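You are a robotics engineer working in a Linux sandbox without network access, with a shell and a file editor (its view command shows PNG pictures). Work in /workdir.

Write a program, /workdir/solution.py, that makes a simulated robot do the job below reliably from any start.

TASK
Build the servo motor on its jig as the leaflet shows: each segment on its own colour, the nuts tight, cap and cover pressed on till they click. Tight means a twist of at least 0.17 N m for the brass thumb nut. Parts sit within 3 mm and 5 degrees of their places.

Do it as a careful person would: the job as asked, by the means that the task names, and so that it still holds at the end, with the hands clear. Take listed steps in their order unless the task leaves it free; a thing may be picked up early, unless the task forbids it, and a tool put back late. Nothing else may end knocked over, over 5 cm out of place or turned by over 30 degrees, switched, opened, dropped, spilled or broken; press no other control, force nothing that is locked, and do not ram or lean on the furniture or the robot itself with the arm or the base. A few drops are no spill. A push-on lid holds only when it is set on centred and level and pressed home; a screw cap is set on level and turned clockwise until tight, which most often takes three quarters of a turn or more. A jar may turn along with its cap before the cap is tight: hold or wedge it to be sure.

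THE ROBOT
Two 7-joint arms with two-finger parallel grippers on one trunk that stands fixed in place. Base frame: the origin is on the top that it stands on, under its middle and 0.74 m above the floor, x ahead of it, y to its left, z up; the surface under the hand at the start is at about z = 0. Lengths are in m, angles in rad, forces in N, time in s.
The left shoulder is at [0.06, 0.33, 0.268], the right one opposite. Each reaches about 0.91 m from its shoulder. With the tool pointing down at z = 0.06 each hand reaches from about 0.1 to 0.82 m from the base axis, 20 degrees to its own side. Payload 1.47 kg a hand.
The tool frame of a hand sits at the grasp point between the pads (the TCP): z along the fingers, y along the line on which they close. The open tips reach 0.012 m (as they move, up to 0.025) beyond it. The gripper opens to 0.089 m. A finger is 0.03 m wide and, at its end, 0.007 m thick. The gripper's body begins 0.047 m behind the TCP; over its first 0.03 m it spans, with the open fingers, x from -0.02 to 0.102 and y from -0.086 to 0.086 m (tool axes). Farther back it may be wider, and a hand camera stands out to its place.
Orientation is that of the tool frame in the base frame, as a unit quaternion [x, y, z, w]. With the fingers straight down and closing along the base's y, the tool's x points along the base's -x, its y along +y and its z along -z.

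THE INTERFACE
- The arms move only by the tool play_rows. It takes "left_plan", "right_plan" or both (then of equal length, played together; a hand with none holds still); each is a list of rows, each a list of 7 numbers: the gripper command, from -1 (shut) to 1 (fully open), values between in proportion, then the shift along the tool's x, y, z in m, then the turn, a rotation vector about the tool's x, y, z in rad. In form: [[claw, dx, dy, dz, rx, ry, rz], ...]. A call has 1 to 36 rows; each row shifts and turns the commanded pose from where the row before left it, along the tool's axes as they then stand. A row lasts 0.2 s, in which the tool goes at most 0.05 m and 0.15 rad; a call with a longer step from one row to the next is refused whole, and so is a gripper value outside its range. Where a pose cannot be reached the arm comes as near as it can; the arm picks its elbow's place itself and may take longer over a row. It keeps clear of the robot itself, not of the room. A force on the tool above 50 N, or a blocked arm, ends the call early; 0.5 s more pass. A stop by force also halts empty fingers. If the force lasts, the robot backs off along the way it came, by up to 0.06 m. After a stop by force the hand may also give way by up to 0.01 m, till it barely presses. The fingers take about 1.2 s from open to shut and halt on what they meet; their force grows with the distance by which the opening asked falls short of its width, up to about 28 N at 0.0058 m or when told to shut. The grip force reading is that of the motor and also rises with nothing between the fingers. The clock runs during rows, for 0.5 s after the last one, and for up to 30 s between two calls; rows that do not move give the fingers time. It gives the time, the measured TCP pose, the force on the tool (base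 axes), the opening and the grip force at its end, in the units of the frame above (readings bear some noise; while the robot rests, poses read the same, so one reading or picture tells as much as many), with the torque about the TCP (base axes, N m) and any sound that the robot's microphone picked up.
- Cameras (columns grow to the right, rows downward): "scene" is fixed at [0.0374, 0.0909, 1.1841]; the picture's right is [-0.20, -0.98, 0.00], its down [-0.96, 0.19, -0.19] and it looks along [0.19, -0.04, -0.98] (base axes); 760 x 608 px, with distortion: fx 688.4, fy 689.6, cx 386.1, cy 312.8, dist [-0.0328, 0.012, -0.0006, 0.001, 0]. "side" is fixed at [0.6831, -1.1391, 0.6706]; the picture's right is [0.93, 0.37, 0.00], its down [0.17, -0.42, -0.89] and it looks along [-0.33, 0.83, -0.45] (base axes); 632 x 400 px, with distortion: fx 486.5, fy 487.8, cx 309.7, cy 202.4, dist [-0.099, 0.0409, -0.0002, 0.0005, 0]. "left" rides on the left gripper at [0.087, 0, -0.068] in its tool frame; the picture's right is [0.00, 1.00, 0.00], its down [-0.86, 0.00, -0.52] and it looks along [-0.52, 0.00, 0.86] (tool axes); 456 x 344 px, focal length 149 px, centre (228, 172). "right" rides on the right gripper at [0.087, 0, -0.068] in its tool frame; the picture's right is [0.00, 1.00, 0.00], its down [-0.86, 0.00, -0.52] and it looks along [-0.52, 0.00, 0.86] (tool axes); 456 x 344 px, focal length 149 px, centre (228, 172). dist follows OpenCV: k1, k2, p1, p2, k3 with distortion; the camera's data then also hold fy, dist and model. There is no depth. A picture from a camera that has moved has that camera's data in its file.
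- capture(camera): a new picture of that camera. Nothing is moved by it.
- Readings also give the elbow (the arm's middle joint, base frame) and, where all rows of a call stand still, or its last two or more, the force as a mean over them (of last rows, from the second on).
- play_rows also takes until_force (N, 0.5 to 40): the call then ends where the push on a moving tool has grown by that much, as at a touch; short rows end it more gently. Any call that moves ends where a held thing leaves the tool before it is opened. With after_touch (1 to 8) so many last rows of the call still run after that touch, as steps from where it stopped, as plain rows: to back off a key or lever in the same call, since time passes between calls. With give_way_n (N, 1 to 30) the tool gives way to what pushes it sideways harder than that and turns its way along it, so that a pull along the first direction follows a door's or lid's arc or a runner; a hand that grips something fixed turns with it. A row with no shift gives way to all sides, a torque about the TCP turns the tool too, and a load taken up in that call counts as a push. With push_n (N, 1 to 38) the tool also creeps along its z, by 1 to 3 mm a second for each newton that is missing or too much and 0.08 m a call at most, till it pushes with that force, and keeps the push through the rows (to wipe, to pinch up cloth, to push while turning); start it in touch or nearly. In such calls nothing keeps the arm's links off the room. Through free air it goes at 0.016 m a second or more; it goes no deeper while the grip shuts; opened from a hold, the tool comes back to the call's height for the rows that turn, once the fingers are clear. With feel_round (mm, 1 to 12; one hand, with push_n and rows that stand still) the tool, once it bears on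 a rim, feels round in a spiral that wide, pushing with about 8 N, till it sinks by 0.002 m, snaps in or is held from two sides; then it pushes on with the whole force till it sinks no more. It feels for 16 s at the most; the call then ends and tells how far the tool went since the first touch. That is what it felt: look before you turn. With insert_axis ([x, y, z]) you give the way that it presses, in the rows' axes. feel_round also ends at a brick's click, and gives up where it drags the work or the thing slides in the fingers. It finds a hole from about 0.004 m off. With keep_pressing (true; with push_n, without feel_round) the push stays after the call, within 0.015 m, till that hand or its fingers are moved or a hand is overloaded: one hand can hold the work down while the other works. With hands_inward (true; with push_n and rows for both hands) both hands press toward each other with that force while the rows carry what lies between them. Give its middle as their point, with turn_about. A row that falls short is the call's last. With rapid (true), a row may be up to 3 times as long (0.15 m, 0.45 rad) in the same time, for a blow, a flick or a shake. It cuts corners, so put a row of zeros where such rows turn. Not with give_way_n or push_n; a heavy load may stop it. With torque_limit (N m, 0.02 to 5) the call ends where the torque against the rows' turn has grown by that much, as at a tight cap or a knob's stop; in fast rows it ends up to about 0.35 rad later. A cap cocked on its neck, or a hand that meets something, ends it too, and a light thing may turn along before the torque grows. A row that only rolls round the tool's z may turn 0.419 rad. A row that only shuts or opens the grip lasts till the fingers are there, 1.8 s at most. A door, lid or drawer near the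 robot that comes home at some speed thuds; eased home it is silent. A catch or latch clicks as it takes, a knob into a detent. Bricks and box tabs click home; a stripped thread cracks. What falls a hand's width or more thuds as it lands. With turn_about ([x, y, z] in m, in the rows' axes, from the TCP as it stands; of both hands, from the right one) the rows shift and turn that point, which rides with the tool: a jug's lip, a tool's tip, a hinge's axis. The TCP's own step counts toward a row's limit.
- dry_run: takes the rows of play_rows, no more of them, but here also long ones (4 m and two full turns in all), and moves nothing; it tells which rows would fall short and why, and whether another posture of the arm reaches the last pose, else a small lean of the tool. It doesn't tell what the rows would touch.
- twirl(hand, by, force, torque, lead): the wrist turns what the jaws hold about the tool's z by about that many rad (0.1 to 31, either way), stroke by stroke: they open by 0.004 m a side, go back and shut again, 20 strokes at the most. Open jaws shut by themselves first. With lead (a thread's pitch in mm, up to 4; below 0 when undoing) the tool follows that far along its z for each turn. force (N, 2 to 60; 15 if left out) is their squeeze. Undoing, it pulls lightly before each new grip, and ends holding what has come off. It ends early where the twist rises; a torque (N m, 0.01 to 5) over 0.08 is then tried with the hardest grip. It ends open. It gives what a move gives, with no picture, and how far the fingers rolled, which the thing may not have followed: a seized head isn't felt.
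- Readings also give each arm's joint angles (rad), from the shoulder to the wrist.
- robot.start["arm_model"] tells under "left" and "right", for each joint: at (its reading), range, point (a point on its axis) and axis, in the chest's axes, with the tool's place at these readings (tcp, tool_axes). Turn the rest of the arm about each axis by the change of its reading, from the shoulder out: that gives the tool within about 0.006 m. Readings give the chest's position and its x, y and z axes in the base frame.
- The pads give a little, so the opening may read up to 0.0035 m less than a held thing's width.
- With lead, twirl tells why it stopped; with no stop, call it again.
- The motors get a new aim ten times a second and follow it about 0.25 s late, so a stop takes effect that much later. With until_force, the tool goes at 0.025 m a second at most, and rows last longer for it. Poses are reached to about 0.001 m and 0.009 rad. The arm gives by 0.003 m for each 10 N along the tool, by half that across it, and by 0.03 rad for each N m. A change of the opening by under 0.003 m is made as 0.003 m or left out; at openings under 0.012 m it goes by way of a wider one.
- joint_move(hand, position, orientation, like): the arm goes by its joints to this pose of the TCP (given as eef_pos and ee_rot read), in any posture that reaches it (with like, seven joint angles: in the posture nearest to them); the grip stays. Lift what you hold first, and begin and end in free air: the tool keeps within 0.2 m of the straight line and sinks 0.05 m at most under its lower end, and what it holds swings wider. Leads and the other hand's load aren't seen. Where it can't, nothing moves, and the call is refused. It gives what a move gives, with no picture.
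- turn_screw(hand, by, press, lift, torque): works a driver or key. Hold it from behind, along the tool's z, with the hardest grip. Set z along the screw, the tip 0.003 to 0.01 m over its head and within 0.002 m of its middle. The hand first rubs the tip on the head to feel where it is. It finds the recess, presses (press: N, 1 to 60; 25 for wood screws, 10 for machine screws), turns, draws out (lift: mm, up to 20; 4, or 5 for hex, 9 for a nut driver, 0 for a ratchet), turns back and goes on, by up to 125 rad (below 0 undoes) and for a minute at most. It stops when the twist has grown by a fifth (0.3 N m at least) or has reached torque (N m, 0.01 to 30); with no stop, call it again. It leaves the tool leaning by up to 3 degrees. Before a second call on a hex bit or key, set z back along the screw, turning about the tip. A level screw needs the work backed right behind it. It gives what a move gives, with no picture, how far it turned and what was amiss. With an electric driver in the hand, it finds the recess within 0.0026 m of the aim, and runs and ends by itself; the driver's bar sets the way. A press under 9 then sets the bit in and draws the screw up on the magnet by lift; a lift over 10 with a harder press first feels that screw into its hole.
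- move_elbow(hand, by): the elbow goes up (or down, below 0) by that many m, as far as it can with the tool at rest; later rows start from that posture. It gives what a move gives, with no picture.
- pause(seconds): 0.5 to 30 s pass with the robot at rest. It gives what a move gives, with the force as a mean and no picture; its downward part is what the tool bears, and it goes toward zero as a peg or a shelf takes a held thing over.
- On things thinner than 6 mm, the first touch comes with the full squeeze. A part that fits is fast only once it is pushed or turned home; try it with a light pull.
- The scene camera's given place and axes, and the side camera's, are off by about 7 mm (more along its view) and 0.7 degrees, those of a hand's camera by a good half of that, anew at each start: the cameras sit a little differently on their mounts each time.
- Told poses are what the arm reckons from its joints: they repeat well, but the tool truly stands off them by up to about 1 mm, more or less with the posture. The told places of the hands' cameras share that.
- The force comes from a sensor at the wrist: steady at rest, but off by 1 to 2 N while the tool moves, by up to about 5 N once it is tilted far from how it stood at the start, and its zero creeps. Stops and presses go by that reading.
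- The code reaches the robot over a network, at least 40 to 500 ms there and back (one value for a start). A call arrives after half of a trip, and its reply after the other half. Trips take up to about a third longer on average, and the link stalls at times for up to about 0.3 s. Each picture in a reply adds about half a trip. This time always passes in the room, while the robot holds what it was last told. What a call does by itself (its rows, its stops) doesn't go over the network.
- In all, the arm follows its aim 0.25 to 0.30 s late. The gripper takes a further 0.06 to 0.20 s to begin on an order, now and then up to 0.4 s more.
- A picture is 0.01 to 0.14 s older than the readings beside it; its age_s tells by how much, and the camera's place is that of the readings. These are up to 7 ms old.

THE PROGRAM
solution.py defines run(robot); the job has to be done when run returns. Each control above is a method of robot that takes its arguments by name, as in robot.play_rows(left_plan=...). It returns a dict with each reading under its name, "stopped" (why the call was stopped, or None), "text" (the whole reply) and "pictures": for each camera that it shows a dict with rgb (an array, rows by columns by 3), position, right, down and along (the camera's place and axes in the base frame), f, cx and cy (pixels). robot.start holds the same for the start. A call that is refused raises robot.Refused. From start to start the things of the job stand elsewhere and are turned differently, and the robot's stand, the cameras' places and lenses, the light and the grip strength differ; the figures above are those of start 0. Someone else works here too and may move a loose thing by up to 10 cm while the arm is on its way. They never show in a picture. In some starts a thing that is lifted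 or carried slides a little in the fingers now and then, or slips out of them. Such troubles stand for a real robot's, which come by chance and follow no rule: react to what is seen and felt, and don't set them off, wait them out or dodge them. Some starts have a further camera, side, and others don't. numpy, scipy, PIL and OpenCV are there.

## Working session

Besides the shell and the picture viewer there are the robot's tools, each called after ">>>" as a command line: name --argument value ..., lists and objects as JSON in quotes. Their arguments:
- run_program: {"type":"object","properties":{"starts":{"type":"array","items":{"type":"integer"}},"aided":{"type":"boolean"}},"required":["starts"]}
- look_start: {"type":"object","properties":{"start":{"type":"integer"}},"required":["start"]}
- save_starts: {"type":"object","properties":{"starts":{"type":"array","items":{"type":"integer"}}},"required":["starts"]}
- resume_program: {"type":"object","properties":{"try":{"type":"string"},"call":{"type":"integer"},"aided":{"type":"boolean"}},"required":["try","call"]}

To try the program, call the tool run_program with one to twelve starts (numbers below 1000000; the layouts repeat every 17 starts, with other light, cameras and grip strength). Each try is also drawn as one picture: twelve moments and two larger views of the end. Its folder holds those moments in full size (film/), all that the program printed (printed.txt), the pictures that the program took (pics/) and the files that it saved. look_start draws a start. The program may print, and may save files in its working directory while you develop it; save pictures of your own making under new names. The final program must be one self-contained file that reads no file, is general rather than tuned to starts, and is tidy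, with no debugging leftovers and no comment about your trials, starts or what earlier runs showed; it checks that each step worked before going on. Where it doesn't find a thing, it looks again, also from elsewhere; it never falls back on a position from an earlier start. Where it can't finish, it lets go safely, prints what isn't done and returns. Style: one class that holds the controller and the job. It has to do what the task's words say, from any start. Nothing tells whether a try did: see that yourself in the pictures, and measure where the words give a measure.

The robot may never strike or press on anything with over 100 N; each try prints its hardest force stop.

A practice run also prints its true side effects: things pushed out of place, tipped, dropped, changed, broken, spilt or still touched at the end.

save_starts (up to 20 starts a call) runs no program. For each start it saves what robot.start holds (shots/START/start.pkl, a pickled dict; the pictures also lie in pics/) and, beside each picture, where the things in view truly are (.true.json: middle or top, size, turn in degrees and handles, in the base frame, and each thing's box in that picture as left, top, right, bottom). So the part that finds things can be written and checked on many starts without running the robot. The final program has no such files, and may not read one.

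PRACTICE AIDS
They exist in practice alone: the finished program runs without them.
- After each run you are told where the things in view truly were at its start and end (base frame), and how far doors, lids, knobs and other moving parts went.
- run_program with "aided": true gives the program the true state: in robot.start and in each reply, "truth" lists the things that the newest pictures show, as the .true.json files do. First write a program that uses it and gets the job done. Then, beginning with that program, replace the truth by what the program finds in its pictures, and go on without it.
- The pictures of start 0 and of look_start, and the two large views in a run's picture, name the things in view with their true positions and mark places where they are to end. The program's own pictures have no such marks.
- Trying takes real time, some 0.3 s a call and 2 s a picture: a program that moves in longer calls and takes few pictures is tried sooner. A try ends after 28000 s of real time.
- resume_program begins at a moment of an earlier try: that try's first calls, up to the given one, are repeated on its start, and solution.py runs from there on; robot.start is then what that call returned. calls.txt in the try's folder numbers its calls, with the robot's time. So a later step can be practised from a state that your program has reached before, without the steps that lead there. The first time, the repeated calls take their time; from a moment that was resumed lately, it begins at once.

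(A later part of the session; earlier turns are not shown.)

>>> run_program --starts '[1,3,9,10]' --aided true

```text
start 1: the program ran to its end; ended at 542 s after 315 calls; force stops 0; side effects: none; picture: runs/046_start1/film.png
truly, at the start (base frame, m): motor bearing middle [0.415, 0.511, 0.005], turned 90.0 degrees; motor bearing middle [0.149, 0.433, 0.005], turned 52.0 degrees; yellow stator segment middle [0.256, 0.605, 0.026], turned -27.0 degrees; green stator segment middle [0.319, 0.46, 0.026], turned -93.0 degrees; red stator segment middle [0.386, 0.264, 0.026], turned -166.0 degrees; yellow stator segment middle [0.258, 0.251, 0.026], turned 132.0 degrees; green stator segment middle [0.341, 0.56, 0.026], turned 105.0 degrees; red stator segment middle [0.308, 0.315, 0.026], turned -146.0 degrees; orange bus ring middle [0.583, 0.515, 0.005], turned -129.0 degrees; blue stator housing middle [0.121, -0.12, 0.034], turned -114.0 degrees; servo rotor middle [0.274, -0.052, 0.07], turned -87.0 degrees; front shield middle [0.571, -0.186, 0.014], turned -148.0 degrees; brown lip seal middle [0.247, -0.371, 0.005], turned 78.0 degrees; black shaft spacer middle [0.241, 0.089, 0.005], turned 29.0 degrees; toothed pulley middle [0.365, -0.288, 0.011], turned -151.0 degrees; brass thumb nut middle [0.433, 0.058, 0.007], turned 83.0 degrees
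truly, at the end (base frame, m): motor bearing middle [0.415, 0.511, 0.005], turned 90.0 degrees; motor bearing middle [0.149, 0.433, 0.005], turned 52.0 degrees; yellow stator segment middle [0.256, 0.605, 0.026], turned -27.0 degrees; green stator segment middle [0.319, 0.46, 0.026], turned -93.0 degrees; red stator segment middle [0.386, 0.264, 0.026], turned -166.0 degrees; yellow stator segment middle [0.258, 0.251, 0.026], turned 132.0 degrees; green stator segment middle [0.341, 0.56, 0.026], turned 105.0 degrees; red stator segment middle [0.356, -0.219, 0.026], turned 136.0 degrees; orange bus ring middle [0.583, 0.515, 0.005], turned -129.0 degrees; blue stator housing middle [0.121, -0.12, 0.034], turned -114.0 degrees; servo rotor middle [0.278, -0.103, 0.07], turned -93.0 degrees; front shield middle [0.571, -0.186, 0.014], turned -148.0 degrees; brown lip seal middle [0.247, -0.371, 0.005], turned 78.0 degrees; black shaft spacer middle [0.241, 0.089, 0.005], turned 29.0 degrees; toothed pulley middle [0.365, -0.288, 0.011], turned -151.0 degrees; brass thumb nut middle [0.433, 0.058, 0.007], turned 83.0 degrees
[put down red segment] | [put down red segment] | the red segment is no longer where it was seen | [put down red segment] | FAIL bearing ~~~~~~~~~~~~^^
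Refused: it found no way there; nothing moved
 | [put down cap] | [put down cap] | the cap is no longer where it was seen | FAIL cap ^^^^^^^^^^^^^^^^^^^^^
  File "/workdir/job.py", line 1146, in lose
    raise RuntimeError(trouble)
RuntimeError: the fingers did not close on the cap
 | [put down rotor]
built 0 calls 315 sim 542.3 real 498

start 3: the program ran to its end; ended at 538 s after 290 calls; force stops 0; side effects: none; picture: runs/046_start3/film.png
truly, at the start (base frame, m): motor bearing middle [0.431, 0.144, 0.005], turned 0.0 degrees; motor bearing middle [0.163, 0.236, 0.005], turned -167.0 degrees; yellow stator segment middle [0.325, -0.006, 0.026], turned 120.0 degrees; green stator segment middle [0.079, 0.139, 0.026], turned 47.0 degrees; red stator segment middle [0.626, 0.297, 0.026], turned -114.0 degrees; yellow stator segment middle [0.137, -0.096, 0.026], turned -169.0 degrees; green stator segment middle [0.287, 0.052, 0.026], turned -25.0 degrees; red stator segment middle [0.434, -0.004, 0.026], turned -159.0 degrees; orange bus ring middle [0.317, 0.163, 0.005], turned -6.0 degrees; blue stator housing middle [0.448, -0.464, 0.034], turned -68.0 degrees; servo rotor middle [0.3, -0.512, 0.07], turned 10.0 degrees; front shield middle [0.391, -0.624, 0.014], turned -24.0 degrees; brown lip seal middle [0.194, -0.125, 0.005], turned 18.0 degrees; black shaft spacer middle [0.323, -0.249, 0.005], turned 143.0 degrees; toothed pulley middle [0.24, -0.35, 0.011], turned 11.0 degrees; brass thumb nut middle [0.312, -0.294, 0.007], turned -2.0 degrees
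truly, at the end (base frame, m): motor bearing middle [0.431, 0.144, 0.005], turned 0.0 degrees; motor bearing middle [0.163, 0.236, 0.005], turned -167.0 degrees; yellow stator segment middle [0.325, -0.006, 0.026], turned 120.0 degrees; green stator segment middle [0.079, 0.139, 0.026], turned 47.0 degrees; red stator segment middle [0.626, 0.297, 0.026], turned -114.0 degrees; yellow stator segment middle [0.137, -0.096, 0.026], turned -169.0 degrees; green stator segment middle [0.21, 0.134, 0.009], turned 45.0 degrees; red stator segment middle [0.434, -0.004, 0.026], turned -159.0 degrees; orange bus ring middle [0.317, 0.163, 0.005], turned -6.0 degrees; blue stator housing middle [0.371, 0.071, 0.034], turned -6.0 degrees; servo rotor middle [0.3, -0.512, 0.07], turned 10.0 degrees; front shield middle [0.391, -0.624, 0.014], turned -24.0 degrees; brown lip seal middle [0.194, -0.125, 0.005], turned 18.0 degrees; black shaft spacer middle [0.323, -0.249, 0.005], turned 143.0 degrees; toothed pulley middle [0.24, -0.35, 0.011], turned 11.0 degrees; brass thumb nut middle [0.312, -0.294, 0.007], turned -2.0 degrees
[put down green segment] | [put down green segment] | [put down green segment] | [put down green segment] | [put down nut] | SLIP nut after 18s foot 68 d_jig 151 | -> [115.5 -95.6   7. ] tilt 0 | FAIL cover ~~~~~~~~~~~~^^
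Refused: it found no way there; nothing moved
 | [put down housing] | [put down housing]
built 0 calls 290 sim 537.4 real 502

start 9: the program ran to its end; ended at 620 s after 384 calls; force stops 0; side effects: none; picture: runs/046_start9/film.png
truly, at the start (base frame, m): motor bearing middle [0.242, -0.107, 0.005], turned -3.0 degrees; motor bearing middle [0.409, 0.101, 0.005], turned -56.0 degrees; yellow stator segment middle [0.581, 0.128, 0.026], turned -137.0 degrees; green stator segment middle [0.135, 0.037, 0.026], turned 17.0 degrees; red stator segment middle [0.119, 0.1, 0.026], turned 88.0 degrees; yellow stator segment middle [0.239, 0.052, 0.026], turned 109.0 degrees; green stator segment middle [0.392, -0.134, 0.026], turned 150.0 degrees; red stator segment middle [0.344, 0.103, 0.026], turned -65.0 degrees; orange bus ring middle [0.224, 0.234, 0.005], turned 3.0 degrees; blue stator housing middle [0.199, -0.448, 0.034], turned -110.0 degrees; servo rotor middle [0.355, -0.404, 0.07], turned -113.0 degrees; front shield middle [0.479, -0.612, 0.014], turned -171.0 degrees; brown lip seal middle [0.194, -0.272, 0.005], turned 31.0 degrees; black shaft spacer middle [0.42, -0.5, 0.005], turned -119.0 degrees; toothed pulley middle [0.334, -0.531, 0.011], turned -53.0 degrees; brass thumb nut middle [0.342, -0.469, 0.007], turned -132.0 degrees
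truly, at the end (base frame, m): 
[put down yellow segment] | [put down yellow segment] | the fingers did not close on the yellow segment | [put down yellow segment] | [put down spacer] | [put down ring] | [put down ring] | [put down ring] | [put down ring] | [put down pulley] | [put down pulley]
built 0 calls 384 sim 620.0 real 578

start 10: the program ran to its end; ended at 958 s after 498 calls; force stops 0; side effects: none; picture: runs/046_start10/film.png
truly, at the start (base frame, m): motor bearing middle [0.407, 0.021, 0.005], turned -63.0 degrees; motor bearing middle [0.083, -0.063, 0.005], turned -129.0 degrees; yellow stator segment middle [0.306, 0.001, 0.026], turned 96.0 degrees; green stator segment middle [0.191, -0.115, 0.026], turned 174.0 degrees; red stator segment middle [0.2, 0.095, 0.026], turned 165.0 degrees; yellow stator segment middle [0.232, 0.344, 0.026], turned -80.0 degrees; green stator segment middle [0.178, 0.207, 0.026], turned -4.0 degrees; red stator segment middle [0.26, 0.261, 0.026], turned 41.0 degrees; orange bus ring middle [0.294, 0.124, 0.005], turned 145.0 degrees; blue stator housing middle [0.106, -0.542, 0.034], turned -34.0 degrees; servo rotor middle [0.385, -0.13, 0.07], turned -141.0 degrees; front shield middle [0.422, -0.55, 0.014], turned 165.0 degrees; brown lip seal middle [0.139, -0.13, 0.005], turned 32.0 degrees; black shaft spacer middle [0.185, -0.393, 0.005], turned -119.0 degrees; toothed pulley middle [0.386, -0.431, 0.011], turned 89.0 degrees; brass thumb nut middle [0.14, -0.041, 0.007], turned -79.0 degrees
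truly, at the end (base frame, m): motor bearing middle [0.407, 0.021, 0.005], turned -63.0 degrees; motor bearing middle [0.083, -0.063, 0.005], turned -129.0 degrees; yellow stator segment middle [0.362, 0.028, 0.009], turned 126.0 degrees; green stator segment middle [0.191, -0.115, 0.026], turned 174.0 degrees; red stator segment middle [0.2, 0.096, 0.026], turned 163.0 degrees; yellow stator segment middle [0.232, 0.344, 0.026], turned -80.0 degrees; green stator segment middle [0.178, 0.207, 0.026], turned -4.0 degrees; red stator segment middle [0.26, 0.261, 0.026], turned 41.0 degrees; orange bus ring middle [0.294, 0.124, 0.005], turned 145.0 degrees; blue stator housing middle [0.279, 0.026, 0.034], turned 20.0 degrees; servo rotor middle [0.35, 0.213, 0.07], turned -78.0 degrees; front shield middle [0.422, -0.55, 0.014], turned 165.0 degrees; brown lip seal middle [0.12, 0.025, 0.005], turned 3.0 degrees; black shaft spacer middle [0.182, -0.38, 0.005], turned -96.0 degrees; toothed pulley middle [0.386, -0.431, 0.011], turned 89.0 degrees; brass thumb nut middle [0.185, 0.058, 0.007], turned 38.0 degrees
[put down rotor] | [put down rotor] | [put down rotor] | [put down rotor] | [put down seal] | SLIP seal after 1s foot 7 d_jig 237 | -> [15.9 27.9  5. ] tilt 0 | [put down cap] | [put down cap] | [put down cap] | [put down cap] | [put down cap] | [put down cap] | [put down cap] | [put down cap] | the cap is no longer where it was seen | [over housing [ 1.1  1.8 12.1] tilt 2] | [put down cover] | SLIP cover after 10s foot 11 d_jig 453
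built 0 calls 498 sim 957.7 real 873
```

```bash
cd /workdir && ls && ls runs | tail -20 && wc -l src/*.py job.py
```

```text
__pycache__
job.py
pics
runs
shots
solution.py
src
src_v1
src_v2
start0
tools
v
042_start0
042_start1004
042_start1005
042_start1006
042_start11
042_start2
042_start4
042_start5
042_start7
042_start8
043_start0
044_start0
045_start1
045_start10
045_start3
045_start9
046_start1
046_start10
046_start3
046_start9
   172 src/a_head.py
   283 src/b_vision.py
   207 src/c_hand.py
   328 src/d_robot.py
   156 src/e_look.py
   353 src/f_job.py
  1499 job.py
  2998 total
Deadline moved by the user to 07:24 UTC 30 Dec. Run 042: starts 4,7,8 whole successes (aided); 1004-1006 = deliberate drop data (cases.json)
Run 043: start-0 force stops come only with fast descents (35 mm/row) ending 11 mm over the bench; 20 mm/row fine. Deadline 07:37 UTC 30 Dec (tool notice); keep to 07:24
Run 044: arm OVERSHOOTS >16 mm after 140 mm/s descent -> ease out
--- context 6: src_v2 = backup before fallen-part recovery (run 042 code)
```

```bash
cd /workdir && cat src/a_head.py src/b_vision.py
```

```text
"""Builds the servo motor on its jig, working from the two hand cameras and the wrist force sensors."""
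import itertools
from types import SimpleNamespace as Record

import cv2
import numpy as np
from scipy.ndimage import maximum_filter
from scipy.optimize import least_squares
from scipy.sparse import csr_matrix
from scipy.sparse.csgraph import dijkstra
from scipy.spatial.transform import Rotation

MM = 0.001
DEG = np.pi / 180


# ---------------------------------------------------------------- geometry

def ramp(x, zero, one):
    return np.clip((x - zero) / (one - zero), 0, 1)


def wrap(angle):
    return (angle + np.pi) % (2 * np.pi) - np.pi


def heading(angle):
    return np.array([np.cos(angle), np.sin(angle)])


def heading3(angle):
    return np.r_[heading(angle), 0]


def norm(vector):
    return float(np.linalg.norm(vector))


def eased(length):
    """Shares of a way that is so many full rows long, one to a row, with a gentle start and end."""
    rows = np.arange(int(length + 2.6) if length > 0.4 else 1)
    steps = np.minimum(np.minimum(rows, rows[::-1]) + 1, 2.5)
    return steps.cumsum() / steps.sum()


def circle(radius, z, count=24, centre=(0, 0)):
    """Points of a level circle given in mm, as rows of x, y, z (m) and the outward normal."""
    normal = heading(np.arange(count) * 2 * np.pi / count).T
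    return np.c_[(radius * normal + centre) * MM, np.full(count, z * MM), normal]


def polygon(corners, z, step):
    """The same for an anticlockwise polygon, with a point about every `step` mm."""
    corners, rows = np.array(corners, float), []
    for a, b in zip(corners, np.roll(corners, -1, 0)):
        count = max(1, round(norm(b - a) / step))
        along = (b - a) / norm(b - a)
        for share in (np.arange(count) + 1) / (count + 1):
            rows.append([*(a + share * (b - a)) * MM, z * MM, along[1], -along[0]])
    return np.array(rows)


def box(x0, x1, y0, y1, z, step):
    return polygon([(x0, y0), (x1, y0), (x1, y1), (x0, y1)], z, step)


def placed(points, poses):
    """Model points as they stand at one pose (x, y, yaw) or at each of an array of poses."""
    x, y, yaw = np.moveaxis(np.asarray(poses, float), -1, 0)[..., None]
    c, s = np.cos(yaw), np.sin(yaw)
    px, py, pz, nx, ny = points.T
    return np.stack([x + c * px - s * py, y + s * px + c * py, pz + 0 * x, c * nx - s * ny, s * nx + c * ny], -1)


def around(points, angles):
    return np.vstack([placed(points, (0, 0, angle)) for angle in angles])


# ---------------------------------------------------------------- the things

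RODS = np.array([0, 120, 240]) * DEG
POCKETS = (30 + 60 * np.arange(6)) * DEG
COLOURS = ('red', 'yellow', 'green')
SEGMENT_CAP = [(-9, -11), (0.6, -17), (4.2, -8.5), (5, 0), (4.2, 8.5), (0.6, 17), (-9, 11)]
SEGMENT_CORE = [(-9, -11.5), (3.5, -20), (7.7, -10.5), (9, 0), (7.7, 10.5), (3.5, 20), (-9, 11.5)]


def shape(outline, marks, blocks, count=1, period=0, rims=None, middle=None, lying=None):
    """A thing's outline, its coloured marks and the blocks (x, y, half sizes, corner radius, top; mm) it fills.

    It looks the same after a turn by its period, and after any turn where that is 0. Its walls reach as far
    below the height `middle` as the outline lies above it. `lying` is its shape once it has fallen on its side.
    """
    blocks = np.array(blocks, float) * MM
    return Record(outline=outline, marks=marks, blocks=blocks, count=count, period=period, lying=lying,
                  rims=outline if rims is None else rims, middle=outline[0, 2] / 2 if middle is None else middle * MM,
                  top=blocks[:, 5].max(), radius=float(np.hypot(*outline[:, :2].T).max()), girth=norm(blocks[0, 2:4]) + blocks[0, 4])


def face(z, *radii):
    return np.vstack([circle(radius, z, 12) for radius in radii])


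def roller(x0, x1, radius, middle, share=1):
    """The outline of a cylinder that lies along x with its axis at the height `middle`, or so much of its upper side."""
    points = box(x0, x1, -share * radius, share * radius, middle, max(2.5, radius / 4))
    points[:, 2] += np.sqrt(np.maximum((radius * MM) ** 2 - points[:, 1] ** 2, 0))
    return points


def disc(radius, height, colour, marked, count=1, side=None, period=np.pi):
    half = height / 2
    lying = shape(roller(-half, half, radius, radius), [(side or colour, roller(-half / 2, half / 2, radius, radius, 0.5))],
                  [(0, 0, half, radius, 0, 2 * radius)], period=period, middle=radius)
    return shape(circle(radius, height), [(colour, face(height, *marked))], [(0, 0, 0, 0, radius, height)], count,
                 rims=circle(radius, height, 48), lying=lying)


def segment(colour):
    side = np.array([(-25.5, -17), (-17.5, -17), (-17.5, -20), (17.5, -20), (17.5, -17), (25.5, -17)])
    ends = around(box(20.5, 22.5, -9, 9, 14, 5), (0, np.pi))
    lying = shape(polygon(np.vstack([side, -side]), 11, 4), [(colour, ends), ('solid', box(-10, 10, -8, 8, 17, 5))],
                  [(0, 0, 25.5, 20, 0, 18)], period=np.pi, middle=9)
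    return shape(polygon(SEGMENT_CORE, 46, 5), [(colour, polygon(np.array(SEGMENT_CAP) * (0.5, 0.7) - (1, 0), 51, 4))],
                 [(0, 0, 5, 16, 4, 51)], count=2, period=2 * np.pi, rims=polygon(SEGMENT_CAP, 51, 2), lying=lying)


def rotor():
    lying = shape(np.vstack([roller(-18, 18, 21, 21), roller(24, 66, 6, 21)[:8], roller(24, 66, 6, 21)[-13:-5]]),
                  [('dark', roller(-9, 9, 21, 21, 0.5)), ('solid', box(26, 104, -1, 1, 26, 8))],
                  [(0, 0, 18, 21, 0, 42), (41, 0, 69, 6, 0, 27)], period=2 * np.pi, middle=21)
    shaft = np.vstack([circle(0, z, 1) for z in range(69, 140, 10)])
    return shape(circle(21, 45), [('dark', face(45, 13, 17)), ('solid', shaft)],
                 [(0, 0, 0, 0, 21, 47), (0, 0, 0, 0, 7, 95), (0, 0, 0, 0, 4, 139)], rims=circle(21, 45, 48), lying=lying)


def cover():
    lying = shape(box(-7, 7, -20, 20, 34, 4), [('dark', box(-3, 3, -14, 14, 34, 5))], [(0, 0, 7, 20, 0, 34)], period=2 * np.pi)
    return shape(box(-17, 17, -20, 20, 14, 4), [('dark', np.vstack([box(-11, 11, -14, 14, 14, 7), face(14, 4)]))],
                 [(0, 0, 17, 20, 0, 14)], period=np.pi, lying=lying)


SHAPES = {
    'bearing': disc(15.5, 10, 'steel', (8, 11, 14), count=2, side='solid'),
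    **{colour + ' segment': segment(colour) for colour in COLOURS},
    'ring': disc(40, 10, 'orange', (27, 31, 35), period=2 * np.pi),
    'rotor': rotor(),
    'housing': disc(46, 68, 'blue', (43, 44)),
    'shield': shape(np.vstack([around(circle(46, 12, 48)[3:14], RODS), around(circle(8, 12, 12, (54, 0))[[0, 1, 2, 3, 9, 10, 11]], RODS)]),
                    [('light', face(13, 28, 40)), ('light', around(circle(5, 12, 6, (53, 0)), RODS))],
                    [(0, 0, 0, 0, 46, 13), (0, 0, 0, 0, 20, 27)] + [(*54 * heading(rod), 0, 0, 9, 13) for rod in RODS], period=2 * np.pi / 3),
    'nut': disc(12, 14, 'brass', (6, 9), count=3),
    'seal': disc(13, 10, 'brown', (9, 10.5)),
    'spacer': disc(9, 10, 'dark', (3, 6)),
    'pulley': disc(17.4, 22, 'light', (8, 11, 14), side='solid'),
    'cover': cover(),
    'cap': disc(7.8, 14, 'red', (2, 4), period=2 * np.pi),
    'stand': shape(circle(26, 14), [('light', face(22, 12, 18))], [(0, 0, 0, 0, 29, 26)]),
}
UNDERSIDES = {'cap': (face(14, 1, 2), face(14, 5.2), 0.8), 'ring': (face(10, 26, 30, 34), face(10, 28, 32, 36), 0),
              'cover': (face(14, 4, 8), box(-16, 16, -19, 19, 14, 5), 0)}
JIG = shape(box(-88, 72, -85, 85, 12, 14),
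            [('dark', np.vstack([box(-60, 50, -76, 76, 12, 20), box(40, 64, -60, 60, 12, 30)])),
             ('light', np.vstack([circle(43, 30), circle(19, 33, 12)])),
             ('light', box(-82, -52.5, -17.7, 17.7, 36, 8)),
             ('vivid', around(np.vstack([circle(2, 12, 3, (54, 0)), circle(2, 28, 3, (31, 0))]), POCKETS))],
            [(-8, 0, 80, 85, 0, 12), (0, 0, 0, 0, 46, 30), (-67, -5, 16, 24, 0, 34)]
            + [(x, y, 0, 0, 6, 19) for x in (-76.4, 60.3) for y in (-73.4, 73.4)]
            + [(*54 * heading(rod), 0, 0, 4, 117) for rod in RODS], period=2 * np.pi)
JIG_TABS = around(box(49, 59, -7.2, 7.2, 12, 3.5), POCKETS)
JIG_RIMS = np.vstack([box(-88, 72, -85, 85, 12, 11), box(-83.2, -51.3, -18.9, 18.9, 36, 6), circle(46, 28, 48)]
                     + [circle(5.8, 13, 10, (x, y)) for x in (-76.4, 60.3) for y in (-73.4, 73.4)])


# ---------------------------------------------------------------- pictures

CELL = 3 * MM
CORNER = np.array([-0.3, -1.11])
CELLS = (420, 740)
TALLEST = 0.3
GRID = CORNER + CELL * np.moveaxis(np.indices(CELLS), 0, -1)
LEVELS = np.arange(1, 16) * TALLEST / 15
MAT = np.array([75, 120, 92], 'f4')


def make_view(picture, mount):
    """A picture in colours that are measured against the mat round about, with its camera."""
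    rgb = picture['rgb'].astype('f4')
    r, g, b = rgb.transpose(2, 0, 1)
    greenish = (g > 1.15 * r) & (g > 1.04 * b) & (g > 35)
    usual = np.median(rgb[greenish], 0) if greenish.sum() > 500 else MAT
    ratio = cv2.GaussianBlur(rgb, (0, 0), 0.8) / usual
    level = ratio.mean(2)
    mat = (np.ptp(ratio, axis=2) < 0.13 * level) & (level > 0.45) & (level < 1.7)
    mat = cv2.erode(mat.astype('f4'), np.ones((3, 3)))[..., None]
    local = (cv2.GaussianBlur(mat * rgb, (0, 0), 9) + 0.03 * usual) / (cv2.GaussianBlur(mat, (0, 0), 9)[..., None] + 0.03)
    rows, columns = np.indices(level.shape)
    axes = np.array([picture['right'], picture['down'], picture['along']], float)
    rays = np.dstack([columns - picture['cx'], rows - picture['cy'], np.full(level.shape, picture['f'])]) @ axes
    steepness = np.clip(-rays[..., 2] / np.linalg.norm(rays, axis=2), 0, 1)
    clear_of_fingers = rows < 1.13 * picture['cy'] + 60 * ramp(abs(columns - picture['cx']), 100, 190)
    return Record(rgb=rgb / local.astype('f4') * MAT, raw=rgb / usual * MAT, mount=mount, axes=axes, masks={},
                  position=np.array(picture['position']), f=picture['f'], centre=np.array([picture['cx'], picture['cy']]),
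                  weight=(steepness ** 4 * clear_of_fingers).astype('f4'))


def likeness(rgb, name):
    """From 0 to 1: how much each of these colours is like the named one."""
    r, g, b = np.moveaxis(rgb, -1, 0)
    total = r + g + b + 30
    u, v, level = (r - g) / total, (b - (r + g) / 2) / total, (r + g + b) / MAT.sum()
    tint = np.hypot(u + 0.157 * level / (level + 0.105), v + 0.017)
    if name == 'mat':
        return ramp(tint, 0.13, 0.04) * ramp(level, 0.4, 0.8) * ramp(level, 1.7, 1.25)
    if name == 'solid':
        return 1 - likeness(rgb, 'mat')
    grey = ramp(np.hypot(u + 0.02, v), 0.14, 0.08)
    if name == 'steel':
        return grey * np.maximum(ramp(tint, 0.03, 0.08), ramp(level, 0.7, 0.4))
    if name == 'light':
        return grey * ramp(level, 0.95, 1.4)
    if name == 'dark':
        return ramp(level, 0.95, 0.6) * ramp(np.hypot(u + 0.05, v), 0.18, 0.1) * ramp(tint + 0.25 * (1 - level), 0.06, 0.15)
    if name == 'blue':
        return ramp(v, 0.06, 0.2)
    if name == 'green':
        return ramp(u, -0.19, -0.3) * ramp(level, 0.3, 0.55)
    if name == 'vivid':
        return np.max([likeness(rgb, colour) for colour in COLOURS], 0)
    hue, strength = np.arctan2(-v, u + 0.05) / DEG, np.hypot(u + 0.05, v)
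    low, high, least = {'red': (10, 38, 0.3), 'brown': (10, 45, 0.17), 'orange': (38, 58, 0.28),
                        'brass': (56, 100, 0.17), 'yellow': (58, 95, 0.24)}[name]
    return ramp(hue, low - 8, low) * ramp(hue, high + 8, high) * ramp(strength, 0.5 * least, least)


def mask(view, colour):
    if colour not in view.masks:
        view.masks[colour] = likeness(view.rgb, colour)
    return view.masks[colour]


def seen_from(views, foot):
    """The views as they would be if a surface at this height were the bench."""
    return [Record(**{**vars(view), 'position': view.position - (0, 0, foot)}) for view in views]


def camera_matrix(view, mount=None):
    """The 3 by 4 projection of a view, set right by what is known of the camera's mount."""
    mount = view.mount if mount is None else mount
    lens = np.array([[view.f, 0, view.centre[0]], [0, view.f, view.centre[1]], [0, 0, 1]])
    return lens @ Rotation.from_rotvec(mount[3:]).as_matrix() @ np.c_[view.axes, -view.axes @ view.position - mount[:3]]


def project(view, points, mount=None):
    matrix = camera_matrix(view, mount)
    image = points[..., :3] @ matrix[:, :3].T + matrix[:, 3]
    return image[..., :2] / np.maximum(image[..., 2:], 1e-3)


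def sample(image, pixels, method=cv2.INTER_LINEAR):
    grid = np.clip(pixels, -99, 9999).reshape(-1, pixels.shape[-2], 2).astype('f4')
    return cv2.remap(image, grid, None, method).reshape(pixels.shape[:-1] + image.shape[2:])


def from_above(view, image, z):
    """An image of this view laid on the map of the bench, as if all of it lay at the height z."""
    plane = np.array([[0, CELL, CORNER[0]], [CELL, 0, CORNER[1]], [0, 0, z], [0, 0, 1]])
    return cv2.warpPerspective(image, camera_matrix(view) @ plane, CELLS[::-1], flags=cv2.INTER_LINEAR | cv2.WARP_INVERSE_MAP)


def cell_of(xy):
    return np.clip(np.round((xy[..., :2] - CORNER) / CELL).astype(int), 0, np.array(CELLS) - 1)


def mosaic(views, colour, z):
    total, weights = 0, 1e-3
    for view in views:
        weight = view.weight / view.position[2] ** 2
        total = total + from_above(view, mask(view, colour) * weight, z)
        weights = weights + from_above(view, weight, z)
    return (total / (weights + 0.05)).astype('f4')


def ring_mean(image, inner, outer):
    reach = int(outer / CELL) + 1
    distance = CELL * np.hypot(*np.mgrid[-reach:reach + 1, -reach:reach + 1])
    kernel = ramp(distance, inner - CELL, inner) * ramp(distance, outer + CELL, outer)
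    return np.maximum(cv2.filter2D(image, -1, (kernel / kernel.sum()).astype('f4')), 0)


def silhouette(view, points, middle):
    """Outline points as the camera sees them against the ground: those that face it lie at the foot of their wall."""
    facing = ((view.position[:2] - points[..., :2]) * points[..., 3:]).sum(-1) > 0
    points = points.copy()
    points[..., 2] += 2 * facing * (middle - points[..., 2])
    return points


def match(views, model, poses, cluttered=False):
    """From 0 to 1 for each pose: how well the views show this thing there, against the mat or, if cluttered, against anything."""
    scores, weights = [], []
    outline = placed(model.outline, poses)
    for view in views:
        distance = norm(view.position - np.r_[poses[:, :2].mean(0), 0])
        weight = sample(view.weight, project(view, outline[len(poses) // 2])).mean() / distance ** 2
        if weight < 0.05:
            continue
        edge = silhouette(view, outline, model.middle)
        step = np.dstack([edge[..., 3:], 0 * edge[..., :1]]) * max(2 * MM, 1.4 * distance / view.f)
        outside, inside = project(view, edge[..., :3] + step), project(view, edge[..., :3] - step)
        contrast = sample(mask(view, 'mat'), outside) - sample(mask(view, 'mat'), inside)
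        if cluttered:
            change = np.linalg.norm(np.log((sample(view.rgb, outside) + 25) / (sample(view.rgb, inside) + 25)), axis=-1)
            contrast = np.maximum(contrast, 0.7 * ramp(change, 0.2, 0.7) * sample(mask(view, 'solid'), inside))
        colours = [sample(mask(view, colour), project(view, placed(points, poses))).mean(-1) for colour, points in model.marks]
        scores.append(np.clip(contrast, 0, 1).mean(-1) * np.prod(colours, 0) ** (1 / len(colours)))
        weights.append(weight)
    if not scores:
        return np.zeros(len(poses))
    scores = np.array(scores)
    weights = np.array(weights)[:, None] * (0.25 + scores)
    return (weights * scores).sum(0) / weights.sum(0)


def settle(views, model, xy, cluttered=False):
    """The best matching pose near a place, and its score."""
    yaws = np.arange(0, model.period, min(15 * DEG, 10 * MM / model.radius)) if model.period else np.zeros(1)
    pose, step = np.r_[xy, 0], max(2 * MM, model.radius / 20)
    for _ in range(3):
        shifts = step * np.arange(-2, 3)
        poses = pose + np.array(list(itertools.product(shifts, shifts, yaws)))
        scores = match(views, model, poses, cluttered)
        pose, step = poses[scores.argmax()], step / 2
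        yaws = step / model.radius * np.arange(-2, 3) * 2 if model.period else yaws
    return pose, float(scores.max())


def sightings(views, model, allowed, most=8, cluttered=False):
    """Likely places of a thing within the allowed cells, as (score, pose), the best first."""
    colour, points = model.marks[0]
    radii = np.hypot(*points[:, :2].T)
    inner = radii.min() if radii.min() > 20 * MM else 0
    outer = min(model.radius, 1.4 * model.girth) + 4 * MM
    coloured = mosaic(views, colour, points[0, 2]) * (allowed | cluttered).astype('f4')
    promise = (ring_mean(coloured, inner, radii.max()) - 0.7 * ring_mean(coloured, outer, outer + 5 * MM)) * allowed
    if not cluttered:
        promise *= ring_mean(mosaic(views, 'mat', 0), outer, outer + 12 * MM) ** 0.7
    peaks = np.argwhere((promise == maximum_filter(promise, 7)) & (promise > 0.02))
    peaks = peaks[np.argsort(-promise[tuple(peaks.T)])[:most]]
    found = [settle(views, model, CORNER + CELL * peak, cluttered)[::-1] for peak in peaks]
    return sorted(found, key=lambda sighting: -sighting[0])


def attitudes(kind, fallen):
    """The shapes in which a part may be found: standing, and also on its side if it may have fallen."""
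    return [SHAPES[kind]] + [SHAPES[kind].lying] * bool(fallen and SHAPES[kind].lying)


def spot(views, kind, allowed, foot=0, fallen=False):
    """All that might be a part of this kind in the allowed cells of a surface at this height."""
    return [Record(kind=kind, model=model, pose=pose, foot=foot, score=score * (0.7 if foot else 1),
                   lost=False, fallen=fallen, inverted=False, seen_by=None, job=None)
            for model in attitudes(kind, fallen)
            for score, pose in sightings(seen_from(views, foot), model, allowed, 4 + 2 * SHAPES[kind].count, foot > 0)]


def overlap(first, second):
    return (norm(first.pose[:2] - second.pose[:2]) < 0.6 * (first.model.girth + second.model.girth) + 5 * MM
            and abs(first.foot - second.foot) < 20 * MM)


def recognise(spotted, wanted):
    """The best of what was spotted, as many of each kind as are wanted; each place goes to its best match."""
    things = []
    for thing in sorted(spotted, key=lambda thing: -thing.score):
        if sum(other.kind == thing.kind for other in things) < wanted[thing.kind] and not any(overlap(thing, other) for other in things):
            things.append(thing)
    return things


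def shows_underside(view, part):
    """Whether a part that has a top and a bottom lies upside down, told by the shading of its face."""
    if part.kind not in UNDERSIDES or part.model is not SHAPES[part.kind]:
        return False
    first, second, ratio = UNDERSIDES[part.kind]
    first, second = (sample(view.raw, project(view, placed(points, part.pose))[None]).mean() for points in (first, second))
    return first < ratio * second


def carve(views):
    """For each cell the lowest height at which some view sees through to the mat."""
    heights = np.full(CELLS, TALLEST, 'f4')
    mats = [cv2.erode((mask(view, 'mat') > 0.4) * np.sign(view.weight), np.ones((3, 3))) for view in views]
    for z in np.arange(TALLEST, -MM, -10 * MM):
        for view, mat in zip(views, mats):
            if view.position[2] > z + 30 * MM:
                heights[from_above(view, mat, z) > 0.5] = max(z, 0)
    return heights


def edges_in(view, points, mount, reach):
    """For outline points: whether an edge shows within `reach` pixels, where it is, and its normal."""
    normals = np.c_[points[:, 3:], np.zeros(len(points))] * 0.1 * MM
    pixels = project(view, points, mount)
    along = project(view, points[:, :3] + np.cross([0, 0, 1], normals), mount) - pixels
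    across = along[:, ::-1] * (1, -1) / (np.linalg.norm(along, axis=1, keepdims=True) + 1e-12)
    across *= np.sign(((project(view, points[:, :3] + normals, mount) - pixels) * across).sum(1, keepdims=True))
    steps = np.arange(-reach - 1, reach + 2.1, 0.25)
    line = sample(view.raw, pixels[:, None] + steps[:, None] * across[:, None], cv2.INTER_CUBIC)
    change = np.linalg.norm(line - line[:, -3:].mean(1, keepdims=True), axis=2)
    slope, steps = (change[:, :-6] - change[:, 6:]), steps[3:-3]
    outermost = slope / (1 + (change[:, 6:] / 25) ** 2)
    best = (outermost * np.exp(-0.5 * (steps / reach) ** 2)).argmax(1)
    near = slope * (abs(steps - steps[best, None] + 0.25) < 1.3)
    near = np.clip(near - 0.6 * near.max(1, keepdims=True), 1e-6, None)
    offset = (near * steps).sum(1) / near.sum(1)
    seen = (slope.max(1) > 12) & (abs(offset) < reach) & (sample(view.weight, pixels[None])[0] > 0.02)
    return seen, pixels + offset[:, None] * across, across


def fit_edges(views, rims, pose, spread, reaches, flats=np.zeros((0, 5)), swell=0):
    """Fits a thing's pose (3 numbers) and the camera's mount (6) to its edges, each within its spread.

    Rims are top edges of walls and count only where the wall is hidden; all edges may lie out or in by about
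    `swell` pixels. Returns the nine numbers, that offset, and the share of the edge points that agree with them.
    """
    model = np.vstack([rims, flats])
    start = np.r_[pose, views[0].mount, 0]
    spread = np.r_[spread, np.zeros(9 - len(spread)), swell]
    free = spread > 0

    def state(change):
        numbers = start.copy()
        numbers[free] += change * spread[free]
        return numbers

    def misfit(change):
        numbers = state(change)
        points = placed(model, numbers[:3])
        return np.concatenate([((project(view, points[seen], numbers[3:9]) - pixels) * across).sum(1) + numbers[9]
                               for view, seen, pixels, across in found] + [0.5 * change])

    change = np.zeros(free.sum())
    for reach in reaches:
        numbers, found, expected = state(change), [], 0
        points = placed(model, numbers[:3])
        for view in views:
            seen, pixels, across = edges_in(view, points, numbers[3:9], reach)
            towards = view.position - points[:, :3]
            shown = ((towards[:, :2] * points[:, 3:]).sum(1) < 0.08 * towards[:, 2]) | (np.arange(len(model)) >= len(rims))
            expected += (shown & (sample(view.weight, pixels[None])[0] > 0.02)).sum()
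            seen &= shown
            found.append((view, seen, pixels[seen], across[seen]))
        change = least_squares(misfit, change, loss='cauchy', f_scale=max(0.4, reach / 4), max_nfev=10).x
    return state(change), float((abs(misfit(change)[:-len(change)]) < 0.8).sum() / max(expected, 1))
```

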